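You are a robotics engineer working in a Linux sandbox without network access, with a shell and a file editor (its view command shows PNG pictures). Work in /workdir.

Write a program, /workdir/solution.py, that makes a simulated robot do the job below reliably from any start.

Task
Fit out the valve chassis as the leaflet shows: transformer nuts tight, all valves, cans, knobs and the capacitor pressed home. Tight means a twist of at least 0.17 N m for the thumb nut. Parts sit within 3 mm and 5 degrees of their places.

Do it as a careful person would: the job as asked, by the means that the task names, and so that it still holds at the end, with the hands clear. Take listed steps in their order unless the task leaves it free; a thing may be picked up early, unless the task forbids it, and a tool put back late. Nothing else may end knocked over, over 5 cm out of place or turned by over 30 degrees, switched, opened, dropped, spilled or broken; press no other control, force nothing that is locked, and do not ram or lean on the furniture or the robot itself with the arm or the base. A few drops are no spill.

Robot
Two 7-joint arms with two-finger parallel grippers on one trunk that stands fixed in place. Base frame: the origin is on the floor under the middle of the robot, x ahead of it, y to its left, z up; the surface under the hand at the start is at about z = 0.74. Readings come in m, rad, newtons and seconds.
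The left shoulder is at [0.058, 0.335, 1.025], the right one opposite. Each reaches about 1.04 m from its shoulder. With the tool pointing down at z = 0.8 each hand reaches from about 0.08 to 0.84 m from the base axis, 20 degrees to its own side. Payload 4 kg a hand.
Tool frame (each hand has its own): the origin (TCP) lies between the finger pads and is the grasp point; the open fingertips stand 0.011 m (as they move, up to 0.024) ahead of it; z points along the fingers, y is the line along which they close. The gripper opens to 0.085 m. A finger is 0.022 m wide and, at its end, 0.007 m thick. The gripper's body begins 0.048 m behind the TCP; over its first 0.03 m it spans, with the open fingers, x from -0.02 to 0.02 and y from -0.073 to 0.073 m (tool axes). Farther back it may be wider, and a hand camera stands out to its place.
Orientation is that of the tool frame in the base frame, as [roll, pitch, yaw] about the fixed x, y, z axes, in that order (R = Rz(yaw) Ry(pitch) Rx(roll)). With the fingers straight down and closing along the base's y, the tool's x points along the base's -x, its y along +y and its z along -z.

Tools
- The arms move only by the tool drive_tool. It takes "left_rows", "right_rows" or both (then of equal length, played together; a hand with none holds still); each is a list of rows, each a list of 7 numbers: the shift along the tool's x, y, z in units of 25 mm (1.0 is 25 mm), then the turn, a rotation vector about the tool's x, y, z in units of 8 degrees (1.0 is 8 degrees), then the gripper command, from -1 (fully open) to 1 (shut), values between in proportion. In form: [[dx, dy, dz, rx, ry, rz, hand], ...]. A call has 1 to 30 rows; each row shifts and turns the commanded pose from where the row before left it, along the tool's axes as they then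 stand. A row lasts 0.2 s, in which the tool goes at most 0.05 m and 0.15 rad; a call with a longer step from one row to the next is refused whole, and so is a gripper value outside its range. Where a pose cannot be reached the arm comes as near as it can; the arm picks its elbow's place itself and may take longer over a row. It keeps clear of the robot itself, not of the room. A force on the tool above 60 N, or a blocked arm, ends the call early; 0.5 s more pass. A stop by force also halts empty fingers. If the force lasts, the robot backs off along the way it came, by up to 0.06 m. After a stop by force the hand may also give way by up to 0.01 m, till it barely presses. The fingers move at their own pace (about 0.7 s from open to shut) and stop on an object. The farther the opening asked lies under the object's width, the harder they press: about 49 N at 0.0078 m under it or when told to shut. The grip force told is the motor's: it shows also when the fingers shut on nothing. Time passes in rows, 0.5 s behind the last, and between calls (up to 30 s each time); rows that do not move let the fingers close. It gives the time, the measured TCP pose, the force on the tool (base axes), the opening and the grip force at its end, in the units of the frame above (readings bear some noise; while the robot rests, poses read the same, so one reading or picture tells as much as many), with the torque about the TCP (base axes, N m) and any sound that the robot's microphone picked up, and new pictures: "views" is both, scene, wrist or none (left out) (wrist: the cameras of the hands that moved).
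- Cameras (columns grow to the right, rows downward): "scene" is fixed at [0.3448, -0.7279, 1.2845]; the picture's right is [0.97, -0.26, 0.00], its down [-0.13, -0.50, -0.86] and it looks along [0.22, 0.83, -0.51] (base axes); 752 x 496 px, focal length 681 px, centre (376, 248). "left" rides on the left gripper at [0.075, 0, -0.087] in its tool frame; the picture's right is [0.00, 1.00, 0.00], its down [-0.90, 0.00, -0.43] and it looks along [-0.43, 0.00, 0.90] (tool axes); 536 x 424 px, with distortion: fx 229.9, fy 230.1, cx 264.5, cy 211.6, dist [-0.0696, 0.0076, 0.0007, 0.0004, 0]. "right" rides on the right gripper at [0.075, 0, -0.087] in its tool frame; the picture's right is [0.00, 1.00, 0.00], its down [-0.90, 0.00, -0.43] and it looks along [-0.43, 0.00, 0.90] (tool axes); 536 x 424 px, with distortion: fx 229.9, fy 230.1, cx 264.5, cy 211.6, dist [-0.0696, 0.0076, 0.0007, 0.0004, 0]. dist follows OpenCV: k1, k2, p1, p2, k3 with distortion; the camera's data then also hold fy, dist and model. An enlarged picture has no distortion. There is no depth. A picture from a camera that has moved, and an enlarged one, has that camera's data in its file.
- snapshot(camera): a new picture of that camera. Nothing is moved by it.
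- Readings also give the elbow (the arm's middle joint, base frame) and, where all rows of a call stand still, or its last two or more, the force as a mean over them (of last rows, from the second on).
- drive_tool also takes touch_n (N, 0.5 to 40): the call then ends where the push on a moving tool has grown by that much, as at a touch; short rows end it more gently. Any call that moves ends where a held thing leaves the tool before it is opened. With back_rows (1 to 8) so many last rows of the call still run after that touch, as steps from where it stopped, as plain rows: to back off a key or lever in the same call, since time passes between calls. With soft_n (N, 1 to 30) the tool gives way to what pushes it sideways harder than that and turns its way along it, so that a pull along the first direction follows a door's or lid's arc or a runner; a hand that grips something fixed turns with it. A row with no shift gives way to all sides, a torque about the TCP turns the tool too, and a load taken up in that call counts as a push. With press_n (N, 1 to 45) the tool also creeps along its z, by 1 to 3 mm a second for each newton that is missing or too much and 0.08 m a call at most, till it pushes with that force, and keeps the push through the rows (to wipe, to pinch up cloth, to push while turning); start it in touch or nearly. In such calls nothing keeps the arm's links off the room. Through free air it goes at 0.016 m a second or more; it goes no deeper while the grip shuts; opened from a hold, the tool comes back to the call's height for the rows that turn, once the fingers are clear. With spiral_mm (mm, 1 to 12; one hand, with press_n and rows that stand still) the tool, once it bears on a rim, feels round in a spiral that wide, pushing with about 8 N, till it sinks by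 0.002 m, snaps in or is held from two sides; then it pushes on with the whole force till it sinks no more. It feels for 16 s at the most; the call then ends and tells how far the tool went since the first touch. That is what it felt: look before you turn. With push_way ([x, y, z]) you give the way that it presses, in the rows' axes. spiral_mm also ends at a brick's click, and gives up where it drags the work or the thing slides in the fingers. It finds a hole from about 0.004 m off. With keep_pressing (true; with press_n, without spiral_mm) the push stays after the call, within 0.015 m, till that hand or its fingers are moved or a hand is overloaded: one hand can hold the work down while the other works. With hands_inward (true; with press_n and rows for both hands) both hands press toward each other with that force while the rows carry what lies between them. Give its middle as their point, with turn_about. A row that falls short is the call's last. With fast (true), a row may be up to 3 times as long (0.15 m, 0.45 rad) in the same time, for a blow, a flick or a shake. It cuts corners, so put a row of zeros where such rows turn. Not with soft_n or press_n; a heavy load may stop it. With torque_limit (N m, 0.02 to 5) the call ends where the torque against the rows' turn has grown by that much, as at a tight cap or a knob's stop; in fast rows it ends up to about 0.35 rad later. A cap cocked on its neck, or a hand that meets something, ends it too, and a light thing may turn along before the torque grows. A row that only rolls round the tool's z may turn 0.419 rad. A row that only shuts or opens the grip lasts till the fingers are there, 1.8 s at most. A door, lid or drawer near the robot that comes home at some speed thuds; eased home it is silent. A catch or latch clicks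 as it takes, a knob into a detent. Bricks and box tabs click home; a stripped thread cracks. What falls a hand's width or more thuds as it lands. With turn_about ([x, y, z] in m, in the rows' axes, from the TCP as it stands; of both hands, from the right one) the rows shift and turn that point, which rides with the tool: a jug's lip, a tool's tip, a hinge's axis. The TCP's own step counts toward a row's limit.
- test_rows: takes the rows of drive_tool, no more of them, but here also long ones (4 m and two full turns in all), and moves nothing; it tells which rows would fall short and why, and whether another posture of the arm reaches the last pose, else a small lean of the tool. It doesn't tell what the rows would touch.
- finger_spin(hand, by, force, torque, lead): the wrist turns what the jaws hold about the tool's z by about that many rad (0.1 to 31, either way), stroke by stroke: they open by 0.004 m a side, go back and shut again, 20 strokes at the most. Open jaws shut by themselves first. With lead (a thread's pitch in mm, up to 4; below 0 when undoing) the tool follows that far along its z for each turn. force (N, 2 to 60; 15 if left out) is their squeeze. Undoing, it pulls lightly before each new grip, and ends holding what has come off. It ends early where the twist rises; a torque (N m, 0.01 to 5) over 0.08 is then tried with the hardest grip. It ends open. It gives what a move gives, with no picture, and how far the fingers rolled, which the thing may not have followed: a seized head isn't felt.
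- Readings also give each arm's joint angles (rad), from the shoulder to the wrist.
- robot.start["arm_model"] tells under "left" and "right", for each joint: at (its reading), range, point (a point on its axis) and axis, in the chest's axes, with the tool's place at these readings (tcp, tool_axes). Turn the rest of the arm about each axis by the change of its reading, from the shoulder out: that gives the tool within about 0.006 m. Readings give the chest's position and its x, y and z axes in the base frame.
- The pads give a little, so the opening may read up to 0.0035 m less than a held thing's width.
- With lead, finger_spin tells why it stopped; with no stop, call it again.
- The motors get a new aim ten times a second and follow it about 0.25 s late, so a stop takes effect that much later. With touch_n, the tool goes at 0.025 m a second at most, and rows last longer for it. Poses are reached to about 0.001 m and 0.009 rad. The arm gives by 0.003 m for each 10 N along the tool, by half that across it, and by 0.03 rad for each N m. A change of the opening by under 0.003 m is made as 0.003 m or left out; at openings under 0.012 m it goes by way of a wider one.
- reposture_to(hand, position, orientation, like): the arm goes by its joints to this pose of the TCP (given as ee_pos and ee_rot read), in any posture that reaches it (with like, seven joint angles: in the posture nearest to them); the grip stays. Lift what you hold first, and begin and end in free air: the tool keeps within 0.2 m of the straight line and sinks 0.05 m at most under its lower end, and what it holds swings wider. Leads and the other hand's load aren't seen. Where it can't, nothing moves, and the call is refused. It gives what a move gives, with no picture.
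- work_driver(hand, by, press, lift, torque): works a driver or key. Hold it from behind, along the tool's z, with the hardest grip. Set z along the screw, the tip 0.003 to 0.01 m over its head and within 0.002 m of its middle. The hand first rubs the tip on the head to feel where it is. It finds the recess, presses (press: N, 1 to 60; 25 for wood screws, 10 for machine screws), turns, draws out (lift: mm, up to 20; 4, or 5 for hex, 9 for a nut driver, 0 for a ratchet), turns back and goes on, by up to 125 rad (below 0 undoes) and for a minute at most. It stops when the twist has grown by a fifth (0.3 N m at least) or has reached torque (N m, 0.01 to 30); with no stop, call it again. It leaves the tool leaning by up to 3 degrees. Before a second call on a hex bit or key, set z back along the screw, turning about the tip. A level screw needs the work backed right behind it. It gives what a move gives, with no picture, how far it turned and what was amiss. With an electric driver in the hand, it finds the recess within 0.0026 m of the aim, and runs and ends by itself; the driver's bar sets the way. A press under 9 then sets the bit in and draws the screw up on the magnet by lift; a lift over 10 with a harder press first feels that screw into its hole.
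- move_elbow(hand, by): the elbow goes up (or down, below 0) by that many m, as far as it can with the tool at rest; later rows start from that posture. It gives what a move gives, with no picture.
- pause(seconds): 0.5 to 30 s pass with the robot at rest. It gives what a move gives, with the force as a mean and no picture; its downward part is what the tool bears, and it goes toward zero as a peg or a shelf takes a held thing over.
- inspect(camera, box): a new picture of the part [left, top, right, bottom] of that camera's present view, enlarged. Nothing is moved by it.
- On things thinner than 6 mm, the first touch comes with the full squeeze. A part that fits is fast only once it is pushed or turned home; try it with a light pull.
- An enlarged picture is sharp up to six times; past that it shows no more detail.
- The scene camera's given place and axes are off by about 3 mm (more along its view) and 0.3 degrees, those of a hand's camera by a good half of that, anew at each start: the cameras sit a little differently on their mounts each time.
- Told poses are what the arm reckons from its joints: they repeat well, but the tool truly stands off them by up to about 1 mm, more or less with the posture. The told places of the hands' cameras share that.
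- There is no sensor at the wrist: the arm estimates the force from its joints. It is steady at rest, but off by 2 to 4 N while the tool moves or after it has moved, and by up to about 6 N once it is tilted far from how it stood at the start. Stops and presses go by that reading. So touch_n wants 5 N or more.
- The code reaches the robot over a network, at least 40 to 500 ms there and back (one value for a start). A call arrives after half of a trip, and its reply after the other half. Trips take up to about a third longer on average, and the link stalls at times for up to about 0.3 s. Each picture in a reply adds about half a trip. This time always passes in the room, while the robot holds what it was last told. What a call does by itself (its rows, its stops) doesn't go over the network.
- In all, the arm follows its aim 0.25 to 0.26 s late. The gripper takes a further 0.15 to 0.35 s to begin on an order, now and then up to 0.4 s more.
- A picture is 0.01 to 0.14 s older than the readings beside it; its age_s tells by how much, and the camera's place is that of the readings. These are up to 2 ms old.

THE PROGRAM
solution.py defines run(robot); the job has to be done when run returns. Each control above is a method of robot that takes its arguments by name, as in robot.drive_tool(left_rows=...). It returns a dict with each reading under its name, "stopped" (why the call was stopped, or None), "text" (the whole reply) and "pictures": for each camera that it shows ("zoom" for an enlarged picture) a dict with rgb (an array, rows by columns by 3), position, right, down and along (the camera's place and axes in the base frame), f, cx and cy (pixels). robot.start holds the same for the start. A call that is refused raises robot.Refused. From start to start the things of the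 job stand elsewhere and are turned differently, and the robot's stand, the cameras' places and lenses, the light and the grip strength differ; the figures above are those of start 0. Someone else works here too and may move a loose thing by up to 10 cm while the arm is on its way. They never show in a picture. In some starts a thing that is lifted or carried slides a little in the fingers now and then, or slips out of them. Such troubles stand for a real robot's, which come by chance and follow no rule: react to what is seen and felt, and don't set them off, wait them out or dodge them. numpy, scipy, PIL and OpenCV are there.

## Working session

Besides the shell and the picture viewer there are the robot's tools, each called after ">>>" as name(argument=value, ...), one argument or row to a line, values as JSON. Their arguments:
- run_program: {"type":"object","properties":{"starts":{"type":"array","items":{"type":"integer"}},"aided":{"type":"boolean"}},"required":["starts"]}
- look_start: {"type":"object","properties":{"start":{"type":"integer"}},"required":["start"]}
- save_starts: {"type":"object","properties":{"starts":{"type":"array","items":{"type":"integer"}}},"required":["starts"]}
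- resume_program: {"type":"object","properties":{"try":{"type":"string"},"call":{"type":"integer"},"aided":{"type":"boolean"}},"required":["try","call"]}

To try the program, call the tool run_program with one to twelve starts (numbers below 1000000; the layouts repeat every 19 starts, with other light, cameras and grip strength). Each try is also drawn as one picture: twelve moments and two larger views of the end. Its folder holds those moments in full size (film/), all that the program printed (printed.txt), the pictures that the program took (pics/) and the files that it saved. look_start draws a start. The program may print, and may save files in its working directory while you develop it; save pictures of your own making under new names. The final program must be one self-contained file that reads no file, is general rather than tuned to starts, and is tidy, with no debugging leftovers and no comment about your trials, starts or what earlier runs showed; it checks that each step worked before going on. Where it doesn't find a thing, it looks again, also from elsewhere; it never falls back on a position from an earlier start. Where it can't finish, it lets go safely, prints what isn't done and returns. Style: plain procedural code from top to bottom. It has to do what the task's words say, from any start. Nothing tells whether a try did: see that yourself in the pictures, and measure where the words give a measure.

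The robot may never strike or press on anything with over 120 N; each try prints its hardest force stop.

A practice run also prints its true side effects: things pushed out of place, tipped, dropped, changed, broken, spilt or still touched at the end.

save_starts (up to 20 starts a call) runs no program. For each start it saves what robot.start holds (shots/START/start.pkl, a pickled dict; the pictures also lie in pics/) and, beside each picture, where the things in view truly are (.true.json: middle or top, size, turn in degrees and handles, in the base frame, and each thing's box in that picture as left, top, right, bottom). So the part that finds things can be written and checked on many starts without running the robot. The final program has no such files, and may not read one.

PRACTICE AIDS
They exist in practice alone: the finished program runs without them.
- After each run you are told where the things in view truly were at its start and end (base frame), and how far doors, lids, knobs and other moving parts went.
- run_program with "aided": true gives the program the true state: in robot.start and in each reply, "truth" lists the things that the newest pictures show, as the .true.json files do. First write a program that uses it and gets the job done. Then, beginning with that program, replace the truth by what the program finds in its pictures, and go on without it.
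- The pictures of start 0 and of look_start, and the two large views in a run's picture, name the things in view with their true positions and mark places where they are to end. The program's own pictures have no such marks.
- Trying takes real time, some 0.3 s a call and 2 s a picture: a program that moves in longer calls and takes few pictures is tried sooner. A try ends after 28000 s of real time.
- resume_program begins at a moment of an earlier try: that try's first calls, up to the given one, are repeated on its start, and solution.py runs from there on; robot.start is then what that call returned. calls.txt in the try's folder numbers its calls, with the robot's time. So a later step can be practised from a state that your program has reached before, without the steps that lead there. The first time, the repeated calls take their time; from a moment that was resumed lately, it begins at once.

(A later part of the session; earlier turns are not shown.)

```bash
cd /workdir; cat exp/dev.py; cat tmp/jumps.py; cat tmp/gives.py; cat tmp/dev.py; cat tmp/ed.py; cat tmp/aim.py
```

```text
# ================= development harness
import os,pickle,time,traceback,json
np.set_printoptions(suppress=True,linewidth=250,precision=4,legacy='1.25')
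START=int(os.getcwd().rsplit('start',1)[1].split('_')[0]) if 'start' in os.getcwd() else 0
CFG=json.load(open('/workdir/exp/cfg.json'))
MINE=CFG.get(str(START),CFG.get('all',{}))
if 'steps' in MINE: STEPS=[STEPS[i] for i in MINE['steps']]
if 'weak' in MINE: GRIP_SHARE=MINE['weak']
if 'slant' in MINE: PRESS_SLANT=MINE['slant']
LOG=open('log.txt','w');T0=time.time();JOB=[None]
DROPPED=set();_rs=np.random.RandomState(START);PLAN=[('hand_over' if _rs.rand()<.3 else 'approach',_rs.uniform(.35,1.1)) for _ in range(18)]
def log(*a): print(*a,file=LOG,flush=True)
BASE={'stopped','text','time_s','truth','pictures','chest position','chest axes'}|{h+k for h in HANDS for k in ('_ee_pos','_ee_rot','_force','_wrist_torque','_width','_grip_force','_joint angles','_elbow')}
class Spy:
    def __init__(s,r): s.r=r;s.start=r.start;s.Refused=r.Refused;s.n=0;s.last=r.start
    def __getattr__(s,name):
        def call(**k):
            fn='>'.join(f.name for f in traceback.extract_stack()[:-1] if f.name in OURS and f.name not in('run','drive','glide','send','fit_part','call','install'))
            job=JOB[0];drop=None
            if name=='drive_tool' and MINE.get('drops') and job and 'travel' in fn and len(job.fitted) not in DROPPED:
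                phase,frac=PLAN[len(job.fitted)];h=[h for h in HANDS if job.hold[h] and h+'_rows' in k]
                if h and (phase in fn or 'approach' in fn):
                    h=h[0];DROPPED.add(len(job.fitted));rows=k[h+'_rows'];cut=max(int(frac*len(rows))-2,0);g=1-2*(s.last[h+'_width']+.014)/.085
                    for a in [a for a in k if a.endswith('t_rows')]: k[a]=(k[a]+[[0]*6+k[a][-1][6:]]*4)[:cut+4]
                    k[h+'_rows']=k[h+'_rows'][:cut]+[r[:6]+[max(g,-1)] for r in k[h+'_rows'][cut:]];drop=h;log('--- INJECTED DROP',fn,cut,len(rows))
            try: r=getattr(s.r,name)(**k);s.n+=1
            except s.Refused as e: log('REFUSED',name,fn,e);raise
            if drop: r['stopped']='the held thing left the tool'
            if name=='inspect':
                pickle.dump(dict(r['pictures']['zoom'],hand=k['camera'],fn=fn),open(f'pic{s.n:03d}.pkl','wb'));log(s.n,fn,'PIC',k['camera']);r.get('truth') and pickle.dump(r['truth'],open(f'truth{s.n:03d}.pkl','wb'));return r
            hs=[h for h in HANDS if h+'_rows' in k or k.get('hand')==h];opt={a:b for a,b in k.items() if 'rows' not in a and a not in('views','push_way','hand')}
            log(s.n,round(r['time_s'],1),fn,name[:5],max([len(k[a]) for a in k if a.endswith('t_rows')]+[0]),opt or '',*[f"{h[0].upper()} {np.array(r[h+'_ee_pos'])} F{r[h+'_force']} w{r[h+'_width']} g{r[h+'_grip_force']} J{np.round(r[h+'_joint angles'],2)}" for h in hs],
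                ('STOP '+r['stopped'][-70:]) if r['stopped'] else '',{a:r[a] for a in r if a not in BASE and 'allow' not in a and 'mean' not in a} or '')
            s.last=r;return r
        return call
OURS={n for n,f in list(globals().items()) if callable(f) and getattr(f,'__module__',None)==run.__module__}
def state(job): return {k:v for k,v in job.__dict__.items() if k not in('robot','now')}
def wrap(name,before=None,after=None):
    f=globals()[name]
    def w(*a,**k):
        if before: before(*a,**k)
        r=f(*a,**k)
        if after: after(r,*a,**k)
        return r
    globals()[name]=w
def brief(p): return f"{p.kind} {p.centre} ax{np.round(p.axes[:,2],2)} fit {p.fit:.2f}"
def b_fit(job,kind,place):
    JOB[0]=job
    log('=== STEP',len(job.fitted),kind,'call',job.robot.n,'real',round(time.time()-T0));d=state(job);d['views']=[];pickle.dump(d,open(f'state{job.robot.n:03d}.pkl','wb'))
wrap('fit_part',b_fit)
def a_survey(r,job):
    log('chassis',job.chassis.centre,np.degrees(turn_vector(job.chassis.axes)[2]),'mount',job.mount,'wall',job.wall,[(f.kind,round(f.fit,2)) for f in job.furniture]);[log('  ',brief(p)) for p in job.loose]
    pickle.dump(state(job),open(f'survey{job.robot.n:03d}.pkl','wb'))
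wrap('survey',None,a_survey)
wrap('find_parts',lambda job,views:setattr(job,'views',views))
wrap('look_closely',lambda job,hand,p:log('  before',brief(p)),lambda r,job,hand,p:log('  after ',brief(p)))
wrap('pick',None,lambda p,job,*a:log('  picked',p.hand,'cost',round(p.cost,1),'way',round(p.way.cost,1),'aside',p.aside,'hold',brief(p.hold),'recv',p.receiving and brief(p.receiving)))
wrap('approach',None,lambda r,job,*a:log('  home',r[0],'chassis',job.chassis.centre,round(np.degrees(turn_vector(job.chassis.axes)[2]),2)))
_Ti=Trouble.__init__
Trouble.__init__=lambda s,m:(log('!!! TROUBLE',m),_Ti(s,m))[1]
if 'load' in MINE:
    _survey=survey
    def survey(job):
        if MINE.get('load'):
            job.__dict__.update(pickle.load(open(MINE.pop('load'),'rb')));job.aim={h:pose_of(job,h) for h in HANDS}
        else: _survey(job)
if MINE.get('capsize'):
    _fp=fit_part;TODO=dict(MINE['capsize']);_bs=base_shows
    def fit_part(job,kind,place):
        global base_shows
        if TODO.get(kind):
            TODO[kind]-=1;parts=[p for p in job.loose if p.kind==kind];p=next((p for p in parts if capsized(p)),parts[0]);p.axes=flipped(p).axes;log('--- CAPSIZING',brief(p))
            job.loose=[q for q in job.loose if q.kind!=kind or q is p];base_shows=lambda *a:not _bs(*a)
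        elif kind in TODO and any(capsized(p) for p in job.loose if p.kind==kind): job.loose=[q for q in job.loose if q.kind!=kind or capsized(q)]
        try: _fp(job,kind,place)
        finally: base_shows=_bs
_run=run
def run(robot):
    try: _run(Spy(robot))
    except Exception: traceback.print_exc(limit=-4,file=LOG);LOG.flush();raise
    log('END real',round(time.time()-T0))
import re,sys,glob
import numpy as np
n=0
for d in sorted(glob.glob('/workdir/runs/0*')):
    name=d.split('/')[-1]
    if int(name[:3])<int(sys.argv[1]): continue
    try: L=open(d+'/log.txt').read().split('\n')
    except: continue
    prev=None
    for l in L:
        if l.startswith('=== STEP'): kind=' '.join(l.split()[3:]).split(' call')[0]
        m=re.search(r'[LR] \[(.*?)\] F\[(.*?)\] w(\S+) g(\S+)',l)
        if not m: continue
        p=np.array(m[1].split(),float);F=np.array(m[2].split(','),float)
        if 'let_go' in l and prev and 'push' in prev[0]:
            n+=1
            dz=1000*(p-prev[1])
            if np.linalg.norm(dz)>float(sys.argv[2]): print(name,l.split()[0],kind,dz.round(1),F,'before',prev[2],'slid',round(1000*(prev[1][2]-prev[3]),1),'harder' in l,prev[0][-50:])
        prev=(l,p,F,prev[1][2] if prev else 0)
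print(n)
import re,sys,glob
import numpy as np
rows=[]
for d in sorted(glob.glob('/workdir/runs/0*')):
    name=d.split('/')[-1]
    if int(name[:3])<int(sys.argv[1]): continue
    try: L=open(d+'/log.txt').read().split('\n')
    except: continue
    seq=[];hover=None
    for l in L:
        if l.startswith('=== STEP'): kind=' '.join(l.split()[3:]).split(' call')[0]
        m=re.search(r'[LR] \[(.*?)\] F\[(.*?)\] w(\S+) g(\S+)',l)
        if not m: continue
        p=np.array(m[1].split(),float);F=np.array(m[2].split(','),float);fn=l.split()[2]
        if fn=='approach': hover=p
        seq.append((fn,p,F,l))
        if fn=='withdraw' and len(seq)>3 and 'let_go' in seq[-2][0] and 'push' in seq[-3][0] and 'STOP' not in seq[-3][3]:
            est=seq[-3][2][2]/1.5*.95; err=1000*(p[2]-hover[2]); jump=1000*(seq[-3][1][2]-seq[-2][1][2])
            rows.append((est-err+jump,seq[-3][2][2],jump,'push' in seq[-4][0],name,l.split()[0],kind,1000*(seq[-4][1][2]-seq[-3][1][2])))
A=np.array([r[:4] for r in rows],float)
for two in (0,1):
    B=A[A[:,3]==two];print('second press' if two else 'first',len(B),'give',np.percentile(B[:,0],[0,5,25,50,75,95,100]).round(1),'mm/N',np.percentile(B[:,0]/np.maximum(B[:,1],1),[0,5,25,50,75,95,100]).round(2))
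for r in sorted(rows,reverse=True)[:25]: print(np.round(r[:3],1),*r[3:7],round(r[7],1))
print()
for r in sorted(rows,key=lambda r:r[0]/max(r[1],1))[:12]: print(np.round(r[:3],1),*r[3:7],round(r[7],1))
import sys,pickle,glob,time
import numpy as np
for f in sorted(glob.glob('/workdir/src/*.py')): exec(compile(open(f).read(),f,'exec'))
np.set_printoptions(suppress=True,linewidth=200,precision=4)
def load(f): return pickle.load(open(f,'rb'))
def survey_views(i):
    d=load(f'/workdir/data/survey{i}.pkl')
    return [make_view(p,p['hand'],np.zeros(6)) for p in d['pics']],d['truth']
def unfeat(F):
    F=F[...,:3]+np.array([10*(80-140)/368,10*(118-140)/368,np.log(368)])
    tot=np.exp(F[...,2]);a=F[...,0]*tot/10;b=F[...,1]*tot/10;g=(tot-30-a-b)/3
    return np.clip(np.stack([g+a,g,g+b],-1),0,255).astype(np.uint8)
def show(im,f='/workdir/tmp/m.png'): cv2.imwrite(f,np.ascontiguousarray(im[:,:,::-1]))
def grid(L,n):
    h=max(a.shape[0] for a in L);w=max(a.shape[1] for a in L);o=np.zeros((h*((len(L)+n-1)//n),w*n,3),np.uint8)
    for i,a in enumerate(L): o[i//n*h:i//n*h+a.shape[0],i%n*w:i%n*w+a.shape[1]]=a
    return o
cv2.setNumThreads(1)
np.set_printoptions(legacy='1.25')
def pic(run,n,mount):
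    p=load(f'/workdir/runs/{run}/pic{n:03d}.pkl');return make_view(p,p['hand'],mount[p['hand']])
def state_at(run,n,kind='state'):
    f=max(f for f in glob.glob(f'/workdir/runs/{run}/{kind}*.pkl') if int(f[-7:-4])<=n);return SimpleNamespace(**{"unreached":[],**load(f)})
import re,glob
def sub(old,new,count=1):
    hits=[f for f in sorted(glob.glob('/workdir/src/*.py')) if old in open(f).read()]
    assert len(hits)==1,(old,hits)
    s=open(hits[0]).read();assert count==0 or s.count(old)==count,(old,s.count(old));open(hits[0],'w').write(s.replace(old,new))
def fn(name,new):
    """replace a top-level function by new text (may hold several functions, or be empty)"""
    hits=[f for f in sorted(glob.glob('/workdir/src/*.py')) if re.search(rf'^def {name}\(',open(f).read(),re.M)]
    assert len(hits)==1,(name,hits)
    s=open(hits[0]).read();m=re.search(rf'^def {name}\(.*?(?=\n\n\n|\n\Z|\Z)',s,re.M|re.S)
    s=s[:m.start()]+new.strip('\n')+s[m.end():] if new.strip() else s[:m.start()].rstrip('\n')+s[m.end():]
    open(hits[0],'w').write(s)
exec(open('/workdir/tmp/dev.py').read())
import re
NAME={'capacitor':'smoothing capacitor','coil can':'copper coil can','knob':'control knob','transformer':'mains transformer'}
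for d in sorted(glob.glob('/workdir/runs/032_*')):
    L=open(d+'/log.txt').read().split('\n');print(d[-12:])
    for i,l in enumerate(L):
        if l.startswith('=== STEP'): k=int(l.split()[2]);kind,place=STEPS[k]
        if 'approach>look PIC' in l: n=int(l.split()[0]);hand=l.split()[-1];prev=L[i-1]
        m=re.match(r'  home \[(.*?)\] chassis \[(.*?)\] (\S+)',l)
        if not m: continue
        home=np.array(m[1].split(),float);ch=thing('chassis',np.array(m[2].split(),float),yawed(np.radians(float(m[3]))))
        T=load(d+f'/truth{n:03d}.pkl');tc=[t for t in T if 'chassis' in t['name']][0]
        tool=np.array(re.search(hand[0].upper()+r' \[(.*?)\] F',prev)[1].split(),float)
        held=[t for t in T if t['name']==NAME.get(kind,kind) and t['centre'][2]>.85]
        est=spot_on(ch,*place)
        if 'yaw0' not in dir() or d!=d0: d0=d;yaw0=turn_vector(load(sorted(glob.glob(d+'/survey*.pkl'))[0])['chassis'].axes)[2]
        true=spot_on(thing('chassis',[*tc['centre'][:2],.74],yawed(yaw0)),*place)
        p=load(d+f'/pic{n:03d}.pkl');x=unit((np.array(p['position'])-tool)*[1,1,0]);y=np.cross(-UP,x);f=lambda v:np.round([1000*v@x,1000*v@y],1)
        hold=(np.array(held[0]['centre'])-tool+home-est)*[1,1,0] if held else None
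        print(f'  {n:3d} {hand:5s} {kind:14s} socket err',f(est-true),' hold err',f(hold) if held else '-',' total',f(est-true+hold) if held else '-',held[0]['tilt'] if held else '')
```

```bash
cd /workdir; ls runs | tail -30; python3 tmp/jumps.py 20 2; cat tmp/seg.sh tmp/lg.sh tmp/sum.sh; nproc; free -g
```

```text
030_start210
030_start211
030_start212
030_start213
030_start214
030_start215
030_start216
030_start217
030_start218
030_start219
030_start224
031_start300
031_start301
031_start302
031_start303
031_start304
031_start305
031_start306
031_start307
031_start308
031_start309
031_start310
031_start311
032_start300
032_start301
032_start304
032_start306
032_start309
032_start311
x
024_start104 413 capacitor [ -6.8  -9.2 -34.9] [-3.1 -1.  -1. ] before [ 2.2  4.1 34.3] slid -4.3 False F[2.2, 4.1, 34.3] w0.0308 g51.8  {'heard': 'snap'}
024_start117 303 knob [ -5.9  -3.4 -15.4] [ 0.  -0.2  2.6] before [-4.  -9.5 46.2] slid -0.2 True .0128  0.8271] F[-4.0, -9.5, 46.2] w0.0251 g62.6  
025_start22 357 screening can [-0.5  0.6 -2.6] [2.5 0.6 1.1] before [ 3.4 -1.1 23. ] slid -7.4 False [3.4, -1.1, 23.0] w0.0252 g53.3  {'heard': 'snap'}
032_start300 450 coil can [ -3.6   1.2 -17.1] [ 6.5  9.3 17. ] before [ 3.   1.6 37.8] slid -7.8 True  0.95  0.44]  {'heard': 'snap', 'stops so far': 1}
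032_start309 385 coil can [ -7.6  -6.7 -30.9] [ 0.9 -1.1  2.6] before [ 0.8  0.1 34.6] slid -2.1 True   0.28  1.1  -0.33  0.98  0.47]  {'heard': 'snap'}
774
# seg.sh RUN FROMLINE TOLINE [width]
mkdir -p /workdir/runs/x; sed -n "$2,$3p" /workdir/runs/$1/log.txt > /workdir/runs/x/log.txt; cd /workdir; bash tmp/lg.sh x . ${4:-200} | grep -v "survey>sweep"
# lg.sh RUN PATTERN [width]: compact log lines
sed -E "${NOJ-s/ J\[[^]]*\]//g;} s/\{.stopped in row[^}]*\}//; s/\{.stops so far[^}]*\}//; s/STOP ommanded pose now lies.*tool got/TOUCH/; s/hand out of reach, approached as far as the arm can/SHORT/; s/the (left|right) tool went since the first touch/went/; s/'//g; s/ drive / /; s/  +/ /g; s/\[ /[/g; s/ \]/]/g; s/([^0-9])0\.([0-9])/\1.\2/g; s/press_home>|approach>|pick>//; s/ mount.*wall/ wall/" runs/$1/log.txt | grep -E "$2" | cut -c1-${3:-170}
# sum.sh RUNPREFIX: compact summary of harness logs
for d in /workdir/runs/$1_*; do echo "== $(basename $d)"; awk '/^=== STEP/{step=$3; if(n>1||hard)printf "[%s presses %d%s] ",last,n,hard?" HARD":""; n=0;hard=0;last=$3" "$4} /press>push/{n++} /press_harder/{hard=1} /^[0-9]+ [0-9]/{c=$1;t=$2} /TROUBLE/{printf "\n  step %s call %s t %s: %s\n",last,c,t,$0} /^END/{print "\n  "$0" sim "t} /Traceback|Error/{print}' $d/log.txt | grep -v '^$'; done
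2
               total        used        free      shared  buff/cache   available
Mem:               3           0           3           0           0           3
Swap:              0           0           0
```

```bash
cd /workdir; grep -n "^38[0-8] \|^37[5-9] " runs/032_start309/log.txt | cut -c1-260; grep -n "^44[4-9] \|^45[0-2] " runs/032_start300/log.txt | cut -c1-260; python3 tmp/gives.py 20; python3 tmp/presses.py 20
```

```text
503:375 1072.9 hand_over>let_go>set_grip drive 1  L [ 0.6097 -0.0327  0.819 ] F[-1.3, 1.3, 0.6] w0.046 g0.1 J[ 0.42  0.99  0.31  1.4  -1.3   1.07 -0.98]  
504:376 1073.8 hand_over drive 2  L [0.6093 0.0103 0.862 ] F[-0.9, 1.8, -0.8] w0.046 g0.1 J[ 0.37  0.9   0.34  1.43 -1.24  1.14 -0.99]  
505:377 1078.6 approach>travel drive 16  L [0.4399 0.4792 0.98  ] F[-1.5, 0.4, -0.7] w0.046 g0.1 J[ 0.02  0.32  0.53  1.73 -0.18  1.14  0.56]  
506:378 1081.8 approach>travel drive 13  R [0.499  0.1835 0.9531] F[-1.9, -1.1, -0.9] w0.026 g51.0 J[ 0.97  0.88  0.34  0.83 -0.31  1.34  0.41]  
507:379 approach>look PIC right
508:380 1082.7 approach drive 1  R [0.4994 0.1842 0.9536] F[-0.3, -1.2, -1.8] w0.026 g50.9 J[ 0.97  0.88  0.34  0.82 -0.31  1.35  0.41]  
510:381 1083.6 press_home>lower drive 2  R [0.4993 0.1848 0.8676] F[-2.3, -2.2, -0.4] w0.026 g50.9 J[ 0.97  0.94  0.3   0.98 -0.32  1.13  0.44]  
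511:382 1085.5 press_home>lower drive 7 {'touch_n': 6} R [0.4992 0.1835 0.8509] F[-1.9, -1.7, -1.3] w0.026 g50.2 J[ 0.96  0.95  0.29  1.   -0.32  1.09  0.45] STOP ommanded pose now lies on the row's line, as far along as the tool got {'stopped in row 6 (right 
512:383 1087.0 press_home>press>push drive 5 {'press_n': 33.132000000000005} R [0.4979 0.1821 0.8474] F[-1.9, -1.5, 25.6] w0.026 g50.9 J[ 0.97  0.93  0.29  1.07 -0.32  1.02  0.46]  
513:384 1089.5 press_home>press_harder>press>push drive 10 {'press_n': 33.594} R [0.4986 0.1823 0.8453] F[0.8, 0.1, 34.6] w0.026 g50.2 J[ 0.97  0.92  0.28  1.1  -0.33  0.98  0.47]  {'heard': 'snap'}
514:385 1090.5 press_home>press_harder>let_go>set_grip drive 1  R [0.491  0.1756 0.8144] F[0.9, -1.1, 2.6] w0.0343 g0.3 J[ 0.97  0.97  0.28  1.1  -0.32  0.99  0.46]  {'heard': 'pop'}
515:386 1092.4 withdraw drive 7  R [0.4947 0.1792 0.9736] F[-1.9, -0.9, -2.7] w0.0343 g0.1 J[ 0.95  0.85  0.29  0.81 -0.26  1.38  0.39]  
517:387 1098.3 pick>look_at_end>travel drive 14  L [0.7366 0.4259 0.8767] F[-0.7, -0.5, 0.6] w0.04 g0.1 J[ 0.14  1.08  0.51  0.7  -0.16  1.38  0.13] R [ 0.4411 -0.4584  0.9801] F[-2.5, -1.2, -1.7] w0.0343 g0.0 J[ 0.25  0.34  0.77  1.76 -0.26  1.15  0.61]  
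519:388 pick>look_at_end>look_closely>look PIC left
592:444 approach>look PIC right
593:445 1301.4 approach drive 1  R [0.5894 0.092  0.953 ] F[-0.9, -0.3, -0.3] w0.0261 g59.1 J[ 0.63  0.88 -0.04  0.79 -0.02  1.34  0.4 ]  {'stops so far': 1}
595:446 1302.6 press_home>lower drive 2  R [0.5894 0.0921 0.8672] F[-1.0, -1.0, 0.7] w0.0261 g58.4 J[ 0.64  0.94 -0.01  0.96 -0.05  1.12  0.43]  {'stops so far': 1}
596:447 1304.7 press_home>lower drive 7 {'touch_n': 6} R [0.5893 0.0924 0.848 ] F[-0.2, -1.2, 1.7] w0.0261 g58.3 J[ 0.64  0.96 -0.02  0.98 -0.05  1.08  0.43] STOP ommanded pose now lies on the row's line, as far along as the tool got {'stops so far': 1, 'stopp
597:448 1306.5 press_home>press>push drive 5 {'press_n': 38.478} R [0.5877 0.092  0.8471] F[0.2, -1.2, 30.9] w0.0261 g58.9 J[ 0.64  0.93 -0.02  1.05 -0.05  1.    0.43]  {'stops so far': 1}
598:449 1309.2 press_home>press_harder>press>push drive 10 {'press_n': 38.874} R [0.5875 0.0917 0.8393] F[3.0, 1.6, 37.8] w0.0261 g58.5 J[ 0.63  0.93 -0.03  1.09 -0.05  0.95  0.44]  {'heard': 'snap', 'stops so far': 1}
599:450 1310.4 press_home>press_harder>let_go>set_grip drive 1  R [0.5839 0.0929 0.8222] F[6.5, 9.3, 17.0] w0.0345 g1.9 J[ 0.65  0.96 -0.02  1.07 -0.04  0.96  0.43]  {'stops so far': 1}
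600:451 1312.6 withdraw drive 7  R [0.5881 0.0879 0.9599] F[-0.1, -1.0, 0.9] w0.0345 g0.0 J[ 0.63  0.87 -0.03  0.81 -0.04  1.34  0.41]  {'heard': 'pop', 'stops so far': 1}
602:452 1315.4 survey>sweep>travel drive 6  L [0.393  0.5339 1.0105] F[-0.8, -0.7, -1.2] w0.06 g0.1 J[-0.    0.26  0.7   1.73 -0.18  1.21  0.22] R [ 0.3958 -0.0691  1.0103] F[-0.9, 0.3, 1.4] w0.0603 g0.1 J[ 0.69  0.31  0.04  1.6  -0.01  1.23  0.02]  {'stops so
first 676 give [ 0.5 15.1 18.4 20.7 22.5 25.7 29. ] mm/N [0.38 0.5  0.61 0.73 0.83 0.98 2.14]
second press 41 give [16.7 18.2 22.2 25.4 28.5 32.8 35. ] mm/N [0.55 0.59 0.69 0.8  0.84 0.94 1.02]
[35.  34.3 34.9] True 024_start104 414 capacitor 4.3
[34.1 37.8 17.1] True 032_start300 451 coil can 7.8
[32.8 34.6 30.9] True 032_start309 386 coil can 2.1
[32.4 38.4 -0.1] True 022_start110 345 screening can 2.0
[30.8 37.9  0.1] True 025_start22 437 knob 1.5
[30.5 35.3 -0.2] True 032_start306 329 screening can 16.2
[29.8 37.   0. ] True 021_start62 107 capacitor 3.9
[29.4 38.9  0.1] True 024_start107 299 screening can 2.3
[29.1 31.9  0.1] True 030_start210 411 coil can 1.2
[29.1 34.7  0. ] True 023_start96 309 screening can 0.9
[29.  31.6 -0.2] False 028_start56 420 knob 1.2
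[28.5 31.4  0.1] True 030_start211 456 coil can 0.5
[28.3 34.4  0.1] True 030_start224 450 knob 1.4
[28.3 27.6 -0.1] False 030_start219 376 coil can 1.9
[28.2 29.5  0. ] False 032_start300 333 screening can 1.5
[28.  31.6  0. ] False 023_start106 361 coil can 1.6
[28.  30.   0.1] True 030_start216 361 coil can 1.0
[27.9 24.1  0. ] False 032_start301 417 coil can 1.6
[27.8 32.5  0.1] False 023_start106 383 coil can 1.5
[27.7 34.   0.2] False 025_start21 376 coil can 1.8
[27.7 25.9  0.1] False 030_start219 319 screening can 1.3
[27.6 29.1  0.1] False 020_start60 311 screening can 1.6
[27.6 32.   0.2] False 022_start109 382 coil can 1.4
[27.5 28.4  0.1] False 023_start100 361 coil can 1.2
[27.2 29.6  0.1] False 020_start60 360 coil can 1.5

[ 5.9 15.7  0.1] False 024_start119 100 tall valve 6.6
[11.6 28.   0. ] False 024_start118 125 knob 9.2
[12.8 30.4  0.1] False 024_start118 139 knob 1.0
[14.8 35.2  0.1] False 020_start61 466 knob 7.5
[ 7.5 17.5  0.1] False 024_start119 80 large valve 7.4
[11.7 26.4  0. ] False 030_start214 153 large valve 4.9
[14.1 31.8  0. ] False 020_start73 140 large valve 6.5
[16.3 36.3  0.1] False 020_start61 452 knob 1.2
[15.9 35.1  0. ] False 032_start309 190 tall valve 6.1
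[12.2 26.7  0. ] False 030_start213 400 knob 1.8
[12.6 27.5  0.1] False 030_start214 194 tall valve 6.0
[14.5 31.6  0.1] False 030_start210 223 small valve 6.9
capacitor first-press ok 30 of 55 touch [1.5 3.9 4.8 5.8 7.9] home [-3.6 -1.8 -1.   0.   2.4]
    020_start61 t3.5 p0.2(26/54) t4.1 p3.8(31/54) t3.3 p0.1(25/54) t4.0 p3.7(30/54) t3.9 p-2.4(25/54)*
    021_start57 t3.5 p0.5(27/44) p-3.1(28/44)*
    021_start62 t4.7 p1.8(30/54) p-2.1(37/55)*
    023_start102 t4.1 p1.1(27/44) p-2.7(31/45)*
    023_start105 t6.5 p3.3(28/47) t6.6 p6.7(32/47) t6.4 p6.1(31/47) t6.6 p6.3(33/47) t5.6 p3.0(30/47) t6.3 p6.1(33/47) t5.1 p2.5(28/47) p2.3(33/47) Ht27.4 Hp24.1(48/37)*
    023_start95 t6.8 p3.5(27/44) t7.6 p7.2(30/45) t7.1 p6.8(28/44) t6.8 p6.5(29/45) t6.4 p6.3(28/45) t6.6 p6.7(30/45) t5.9 p5.8(30/45) t5.9 p3.1(27/44) t6.5 p6.3(30/45) t4.8 p2.7(26/45) t6.2 p6.5(28/44) t5.7 p5.6(28/45) t4.7 p4.7(30/45) t5.9 p5.8(29/45) t5.4 p5.4(30/44) t5.5 
    023_start95 t7.0 p4.3(29/45) t7.4 p4.4(29/45) t7.6 p7.5(29/45) t7.6 p4.3(25/45) t7.5 p7.2(29/45) t7.5 p7.0(30/45) t6.3 p3.9(28/45) t7.4 p7.0(31/44) t6.9 p6.9(30/44) t6.9 p6.7(31/45) t6.8 p6.6(30/45) t6.0 p3.3(26/46) Ht29.5 Hp26.2(48/35)*
    024_start104 t4.9 p2.2(25/52) p-2.1(34/52)*
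    024_start108 t5.2 p2.7(26/45) p2.2(31/45) Ht29.7 Hp26.3(46/35)*
    024_start119 t4.8 p2.4(19/51) p-0.9(21/51)*
    025_start21 t4.8 p1.7(27/62) p-4.6(-1/62)*
    025_start55 t4.2 p1.2(25/60) p-4.6(-2/60) Ht27.7 Hp27.3(2/49)
    027_start55 t3.7 p0.8(21/60) p-5.6(-1/59)*
    029_start202 t4.5 p2.4(21/65) t4.4 p2.2(22/65) t4.6 p1.7(21/64) Hp-0.3(-0/65) Ht26.8 Hp26.2(1/51)*
    029_start205 t2.9 p0.7(27/64) Hp-4.5(2/64)*
    029_start209 t6.5 p3.3(28/47) Hp2.8(32/47) Ht29.8 Hp27.1(46/37)*
    030_start213 t5.1 p2.1(22/42) Hp-0.9(27/42)*
    030_start214 t6.6 p4.3(23/41) t6.4 p4.2(24/41) t7.3 p7.1(26/41) t6.2 p4.2(22/40) Hp3.7(27/41) Ht28.6 Hp25.8(46/31)*
    030_start215 t5.8 p2.8(30/48) Hp-0.9(32/48)*
    030_start216 t6.4 p3.7(26/43) Hp0.4(29/44)*
    030_start218 t6.4 p6.4(27/46) t6.6 p6.2(27/46) t6.5 p6.4(27/46) t5.2 p-0.4(21/46)*
    032_start300 t5.4 p3.2(26/58) t5.6 p2.6(27/59) Hp-1.4(0/58)*
    032_start304 t7.3 p7.0(31/49) t6.8 p6.6(31/49) t7.2 p6.9(33/49) t6.7 p6.6(32/49) t6.5 p6.4(32/49) t6.9 p6.8(32/49) t6.1 p5.8(32/49) t5.2 p4.6(32/49) t6.3 p6.6(34/49) t4.2 p3.7(30/49) Hp3.4(32/48) Ht14.0
    032_start304 t6.9 p6.5(32/49) t6.3 p5.4(30/49) t6.3 p6.3(33/49) t6.4 p6.2(32/49) t5.9 p5.7(32/49) t6.0 p6.1(30/49) t5.7 p5.4(32/49) t4.6 p4.0(29/49) t5.8 p5.7(33/48) t3.4 p2.6(28/49) Hp-0.3(31/49) Ht30.1 Hp26.0(55/40)*
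    032_start306 t4.4 p1.6(25/56) Hp-2.7(-1/56)*
large valve first-press ok 49 of 57 touch [ 3.6  5.7  6.5  7.2 11.5] home [-3.  -0.9  0.1  0.9  5.3]
    020_start61 t5.8 p5.7(32/54) t6.1 p5.7(31/54) t5.7 p-1.0(28/54)*
    021_start64 t6.7 p6.7(38/51) t6.3 p6.2(34/51) t6.5 p6.6(36/50) t6.5 p6.4(35/51) t6.5 p6.4(36/51) t6.4 p6.3(35/51) t6.2 p6.3(36/50)
    021_start64 t6.5 p6.4(36/51) t6.0 p5.8(34/51) t6.4 p6.1(36/51) t6.2 p6.2(34/50) t6.1 p6.1(34/51) t6.2 p6.1(35/51) t5.6 p5.5(36/51)
    021_start64 t6.4 p6.3(36/51) t6.2 p5.4(32/51) t5.9 p6.2(36/50) t6.1 p5.9(36/50) t5.9 p6.0(36/51) t6.2 p6.1(36/50) t5.5 p5.5(37/51)
    021_start64 t6.2 p6.2(35/51) t5.7 p-0.2(34/51)*
    025_start21 t10.7 p10.6(35/61) t10.7 p10.3(35/62) t10.4 p4.4(29/62)*
    032_start301 t11.0 p11.0(37/51) t10.8 p10.8(36/52) t10.9 p10.7(36/52) t10.7 p10.5(36/52) t9.9 p3.6(34/52)*
    032_start311 t9.9 p9.7(37/54) t10.2 p9.8(38/54) t9.8 p3.4(35/54)*
tall valve first-press ok 147 of 148 touch [0.6 4.4 5.3 6.6 9.5] home [-7.4 -2.5 -1.4 -0.4  2.6]
    020_start73 t7.3 p6.8(23/49) t7.1 p6.5(22/49) t6.8 p0.1(19/49)*
small valve first-press ok 146 of 150 touch [ 1.2  4.9  5.6  6.6 12.9] home [-5.7 -1.9 -1.2 -0.3  6.1]
    020_start73 t6.6 p6.5(29/49) t6.4 p6.4(29/49) t6.7 p-0.6(22/49)*
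    021_start57 t7.9 p7.7(28/44) t7.7 p7.6(29/43) t7.5 p7.6(28/43) t7.6 p0.4(25/44)*
    028_start56 t40.1 t-10.6 p-10.4(40/66) Hp-10.6(48/67) Hp-10.6(47/67)
    030_start224 t6.1 p6.0(34/51) t5.9 p6.0(33/51) t6.7 p-0.9(26/52)*
screening can first-press ok 117 of 152 touch [-3.   0.1  1.4  5.3  8. ] home [-6.6 -2.2 -1.3 -0.4  1.2]
    020_start60 t0.2 p-0.6(30/60) Ht25.8 Hp25.2(2/50)*
    020_start73 t47.0
    021_start58 t60.5 t60.7 t60.6 t60.8 t60.7 t60.8 t60.5
    021_start58 t59.9 t60.0 t59.9 t59.9 t59.9 t59.9 t59.9
    021_start58 t59.8 t59.9 t59.8 t59.5 t59.7 t59.8 t59.8
    021_start58 t59.8 t59.8 t59.8 t60.0 t59.8 t59.9 t59.9
    021_start58 t59.9 t59.9 t60.2 t60.0 t59.9 t60.0 t59.8
    021_start58 t59.5 t59.8 t59.8 t59.8 t59.8 t59.9 t59.8
    022_start109 t45.5 t46.8 t0.6 p-1.1(34/62)*
    022_start110 t1.0 p-2.9(28/58) p-4.9(38/58)*
    023_start102 t-0.2 p-0.6(32/45) p-0.7(31/45) Ht25.7 Hp24.1(48/35)*
    023_start102 t-5.3 p-5.6(31/45) p-5.6(32/45) Ht27.8 Hp26.0(46/34)*
    023_start105 t46.2 t47.4 t7.0 p-0.3(23/48)*
    023_start96 t-2.0 p-2.5(32/52) p-3.4(35/52)*
    024_start104 t-0.9 p-4.3(30/52) p-7.7(35/52)*
    024_start104 t5.3 p-1.0(27/52) p-1.8(34/52)*
    024_start107 t4.3 p-1.7(29/58) p-4.0(39/59)*
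    024_start108 t1.5 p0.9(28/45) p0.7(31/45) Ht26.8 Hp24.9(47/35)*
    024_start119 t2.1 p1.8(21/51) p1.8(20/50) Ht26.3 Hp24.5(47/41)*
    029_start203 t6.0 p-0.5(30/52) Hp-1.4(33/53)*
    029_start204 t1.8 p1.6(29/49) Hp0.6(33/49)*
    029_start204 t0.8 p0.6(30/49) Hp-2.2(33/49)*
    029_start208 t1.9 p1.5(32/48) Hp0.2(32/48)*
    030_start212 t48.4 t49.8 t2.5 p1.9(25/41) Hp0.9(28/42)*
    030_start212 t48.2 t49.0 t2.7 p1.2(24/42)*
    030_start215 t-1.1 p-1.2(31/47) Hp-2.1(32/47)*
    030_start216 t2.1 p-0.6(25/44) Hp-1.4(28/44)*
    030_start218 t0.4 p-0.2(31/46) Hp-0.2(32/46) Ht23.5 Hp21.8(46/35)*
    032_start301 t-0.5 p-1.2(34/52) Hp-2.0(35/52)*
    032_start304 t1.0 p-1.8(28/48) Hp-5.7(32/49)*
    032_start304 t53.2 t-0.2 p-0.3(29/49) Hp-1.6(32/49)*
    032_start306 t2.3 p-2.3(30/58) Hp-22.4(32/58)*
    032_start306 t0.5 p-3.4(30/57) Hp-19.6(35/57)*
    032_start309 t-0.6 p-5.9(28/50) Hp-8.8(34/50)*
    032_start311 t1.1 p-3.0(27/54) Hp-7.5(35/54)*
coil can first-press ok 78 of 96 touch [-2.3 -0.1  0.6  1.4  5.9] home [-3.5 -1.8 -1.1 -0.4  0.8]
    020_start73 t4.9 p0.6(22/49) t6.5 p6.3(27/49) t3.8 p0.1(23/49) t6.2 p5.5(27/48) t6.0 p5.7(28/49) t5.4 p5.0(28/49) t5.6 p4.9(26/49) t5.0 p4.7(27/49) t5.3 p5.0(26/49) t4.8 p4.4(26/49) t4.9 p4.5(26/48) t5.1 p4.4(26/48) t4.1 p3.5(27/49) t4.6 p4.3(26/49)
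    021_start62 t-0.6 p-1.2(28/55) p-2.4(1/55)*
    023_start102 t-0.5 p-0.8(30/44) p-0.9(32/45) t5.0 p4.6(30/45) t4.8 p4.9(30/45) t3.5 p-1.0(28/44) p-1.2(30/45) Ht27.9 Hp26.1(47/35)*
    023_start95 t1.0 p0.3(28/45) p-0.6(29/44)*
    024_start108 t6.7 p6.5(30/45) t1.3 p-0.3(25/45)*
    024_start119 t0.6 p0.2(19/51) p0.1(22/51) Ht21.3 Hp20.6(2/41)*
    029_start201 t3.3 p-0.9(27/49) Hp-2.4(33/50)*
    029_start202 t0.3 p-0.5(30/64) Hp-10.0(2/65)*
    029_start204 t1.6 p1.0(29/48) Hp-0.2(30/49)*
    030_start210 t0.8 p0.2(28/47) Hp-1.0(32/47)*
    030_start211 t0.0 p-0.4(30/48) Hp-1.6(33/48)*
    030_start211 t-0.3 p-1.1(29/48) Hp-1.6(31/47)*
    030_start212 t5.7 p5.7(27/42) t0.3 p-1.0(26/42)*
    030_start216 t-0.3 p-0.7(24/44) Hp-1.7(30/44)*
    032_start300 t-0.5 p-1.4(31/59) Hp-9.2(38/58)*
    032_start304 t0.5 p0.6(30/49) Hp0.5(33/49) Ht31.5 Hp31.8(3/36)
    032_start309 t2.2 p-1.3(26/51) Hp-3.4(35/50)*
    032_start311 t5.1 p4.2(29/54) t-0.5 p-2.4(30/54)*
knob first-press ok 95 of 104 touch [-1.3  0.9  1.3  1.6  9.4] home [-3.7 -0.7 -0.4  0.   0.4]
    024_start117 t10.5 p10.3(36/63) t10.1 p8.9(32/63) t8.2 p8.2(34/62) t7.5 p7.1(35/63) t7.9 p7.5(35/63) t7.6 p7.4(35/63) t6.9 p6.6(37/63) t4.7 p-4.3(22/63) p-5.4(42/63) Ht20.2 Hp18.7(49/52)
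    024_start117 t14.7 p11.9(36/63) t14.5 p10.0(33/63) p9.8(46/63) Ht13.3 Hp9.4(52/47)
    024_start117 t7.0 p3.3(29/62) p-5.6(40/63) Ht19.4 Hp17.6(47/53)
    024_start119 t5.7 p-1.2(19/50) p-1.3(21/51) Ht16.6 Hp15.0(46/41)*
    025_start22 t5.4 p-2.3(26/53) p-3.8(38/54)*
    029_start204 t2.2 p0.7(31/49) Hp0.0(32/49)*
    030_start216 t9.0 p0.8(26/44) Hp-0.2(30/44)*
    030_start218 t1.3 p0.9(30/46) Hp-0.1(33/45)*
    030_start224 t9.5 p1.2(24/52) Hp-0.2(34/52)*
```

```bash
cd /workdir; grep -H "'pop\|pop'" runs/0[23]*/log.txt | sed -E 's/ J\[[^]]*\]//g' | cut -c1-220; echo; grep -ho "'heard': '[^']*'" runs/0[23]*/log.txt | sort | uniq -c; grep -H "Setback" runs/031*/printed.txt
```

```text
runs/028_start56/log.txt:288 537.9 press_home>lower drive 13 {'touch_n': 6} L [ 0.5224 -0.0175  0.8772] F[1.6, 1.2, -6.2] w0.0184 g66.8 STOP ommanded pose now lies on the row's line, as far along as the tool got {'heard'
runs/028_start56/log.txt:402 751.4 lift drive 6 {'touch_n': 9} L [ 0.517  -0.0114  0.8441] F[0.5, 0.0, 1.4] w0.0252 g66.6 STOP ommanded pose now lies on the row's line, as far along as the tool got {'heard': 'pop', 'stop
runs/032_start300/log.txt:451 1312.6 withdraw drive 7  R [0.5881 0.0879 0.9599] F[-0.1, -1.0, 0.9] w0.0345 g0.0  {'heard': 'pop', 'stops so far': 1}
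runs/032_start309/log.txt:385 1090.5 press_home>press_harder>let_go>set_grip drive 1  R [0.491  0.1756 0.8144] F[0.9, -1.1, 2.6] w0.0343 g0.3  {'heard': 'pop'}

      4 'heard': 'pop'
    744 'heard': 'snap'
     18 'heard': 'thud'
runs/031_start300/printed.txt:Setback: the jaws did not close on a coil can.
runs/031_start301/printed.txt:Setback: the jaws did not close on a nut.
runs/031_start304/printed.txt:Setback: the nut slipped out of the fingers.
runs/031_start304/printed.txt:Setback: the coil can came out again.
runs/031_start306/printed.txt:Setback: the transformer is no longer where it was.
runs/031_start309/printed.txt:Setback: the transformer does not go over its stud.
runs/031_start309/printed.txt:Setback: the transformer slipped out of the fingers.
runs/031_start309/printed.txt:Setback: the tall valve is no longer where it was.
runs/031_start311/printed.txt:Setback: the capacitor did not stay in its socket.
runs/031_start311/printed.txt:Setback: the large valve slipped out of the fingers.
```

```bash
cd /workdir; grep -H "press>push" runs/0[23]*/log.txt | grep STOP | sed -E 's/ J\[[^]]*\]//g; s/press_home>//; s/runs\///; s/\/log.txt//' | cut -c1-290; grep -H "press>push" runs/0[23]*/log.txt | grep -v STOP | grep -E "F\[[^,]*,[^,]*, -?[0-5]\.[0-9]\]" | sed -E 's/ J\[[^]]*\]//g; s/press_home>//; s/runs\///; s/\/log.txt//' | cut -c1-220
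```

```text
020_start60:337 1066.4 press_harder>press>push drive 15 {'press_n': 45} L [ 0.6153 -0.1206  0.8699] F[-0.2, -0.3, 1.7] w0.0 g49.7 STOP hand): the arm was blocked; the commanded pose is now the measured one {'heard': 'snap', 'stops so far': 1, 'stopped in row 15 (left hand)': 'the arm was b
021_start62:409 832.2 press>push drive 10 {'press_n': 36.300000000000004} R [0.5115 0.2594 0.8414] F[1.6, 3.7, 1.1] w0.0258 g54.9 STOP hand): the arm was blocked; the commanded pose is now the measured one {'heard': 'snap', 'stops so far': 1, 'stopped in row 10 (right hand)': 'the arm was 
024_start119:177 380.1 press_harder>press>push drive 15 {'press_n': 45} R [0.5038 0.1906 0.8692] F[0.2, 0.7, 1.5] w0.0 g40.8 STOP hand): the arm was blocked; the commanded pose is now the measured one {'heard': 'snap', 'stops so far': 1, 'stopped in row 15 (right hand)': 'the arm was block
025_start21:106 558.1 press>push drive 10 {'press_n': 40.458} R [0.5317 0.2048 0.8475] F[0.0, 1.5, -1.2] w0.0308 g61.8 STOP hand): the arm was blocked; the commanded pose is now the measured one {'heard': 'snap', 'stops so far': 1, 'stopped in row 10 (right hand)': 'the arm was blocked; th
025_start55:175 707.4 press>push drive 10 {'press_n': 39.468} R [0.6326 0.1925 0.8494] F[-3.6, 0.8, -2.3] w0.0308 g59.8 STOP hand): the arm was blocked; the commanded pose is now the measured one {'stops so far': 1, 'stopped in row 10 (right hand)': 'the arm was blocked; the commanded pose
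025_start55:181 718.4 press_harder>press>push drive 15 {'press_n': 45} R [0.6413 0.2011 0.8813] F[-2.1, 0.6, 1.5] w0.0 g49.4 STOP hand): the arm was blocked; the commanded pose is now the measured one {'stops so far': 2, 'stopped in row 15 (right hand)': 'the arm was blocked; the commanded
027_start55:52 132.9 press>push drive 10 {'press_n': 39.006} R [0.6348 0.1941 0.849 ] F[-1.4, 3.2, -1.1] w0.0308 g59.4 STOP hand): the arm was blocked; the commanded pose is now the measured one {'heard': 'snap', 'stops so far': 1, 'stopped in row 10 (right hand)': 'the arm was blocked; th
029_start202:113 572.0 press_harder>press>push drive 10 {'press_n': 42.57} R [0.668  0.1833 0.8536] F[3.0, -0.2, -0.3] w0.0304 g64.8 STOP hand): the arm was blocked; the commanded pose is now the measured one {'stops so far': 1, 'stopped in row 10 (right hand)': 'the arm was blocked; the c
029_start202:119 582.9 press_harder>press>push drive 15 {'press_n': 45} R [0.6751 0.1882 0.8801] F[1.7, -0.3, 1.0] w0.0 g50.9 STOP hand): the arm was blocked; the commanded pose is now the measured one {'heard': 'snap', 'stops so far': 2, 'stopped in row 15 (right hand)': 'the arm was bloc
029_start202:367 1071.2 press_harder>press>push drive 10 {'press_n': 42.504000000000005} R [0.5666 0.1287 0.8399] F[1.7, -0.3, 2.0] w0.0255 g64.8 STOP hand): the arm was blocked; the commanded pose is now the measured one {'heard': 'snap', 'stops so far': 3, 'stopped in row 10 (right hand)
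029_start205:129 593.2 press_harder>press>push drive 10 {'press_n': 42.306} R [0.5364 0.2011 0.8482] F[0.6, -0.4, 1.6] w0.0308 g63.7 STOP hand): the arm was blocked; the commanded pose is now the measured one {'heard': 'snap', 'stops so far': 1, 'stopped in row 10 (right hand)': 'the arm w
032_start300:167 676.7 press_harder>press>push drive 10 {'press_n': 38.940000000000005} R [0.5365 0.2012 0.8503] F[-1.3, -0.2, 0.2] w0.0303 g58.4 STOP hand): the arm was blocked; the commanded pose is now the measured one {'heard': 'snap', 'stops so far': 1, 'stopped in row 10 (right hand)
032_start304:584 1380.1 press_harder>press>push drive 15 {'press_n': 45} R [0.572  0.0742 0.8725] F[-1.1, 0.1, 3.2] w0.0 g35.6 STOP hand): the arm was blocked; the commanded pose is now the measured one {'stops so far': 1, 'stopped in row 15 (right hand)': 'the arm was blocked; the command
032_start306:107 573.2 press_harder>press>push drive 10 {'press_n': 37.224000000000004} R [0.5339 0.206  0.85  ] F[-0.5, -1.5, -1.3] w0.0307 g56.5 STOP hand): the arm was blocked; the commanded pose is now the measured one {'heard': 'snap', 'stops so far': 1, 'stopped in row 10 (right hand
```

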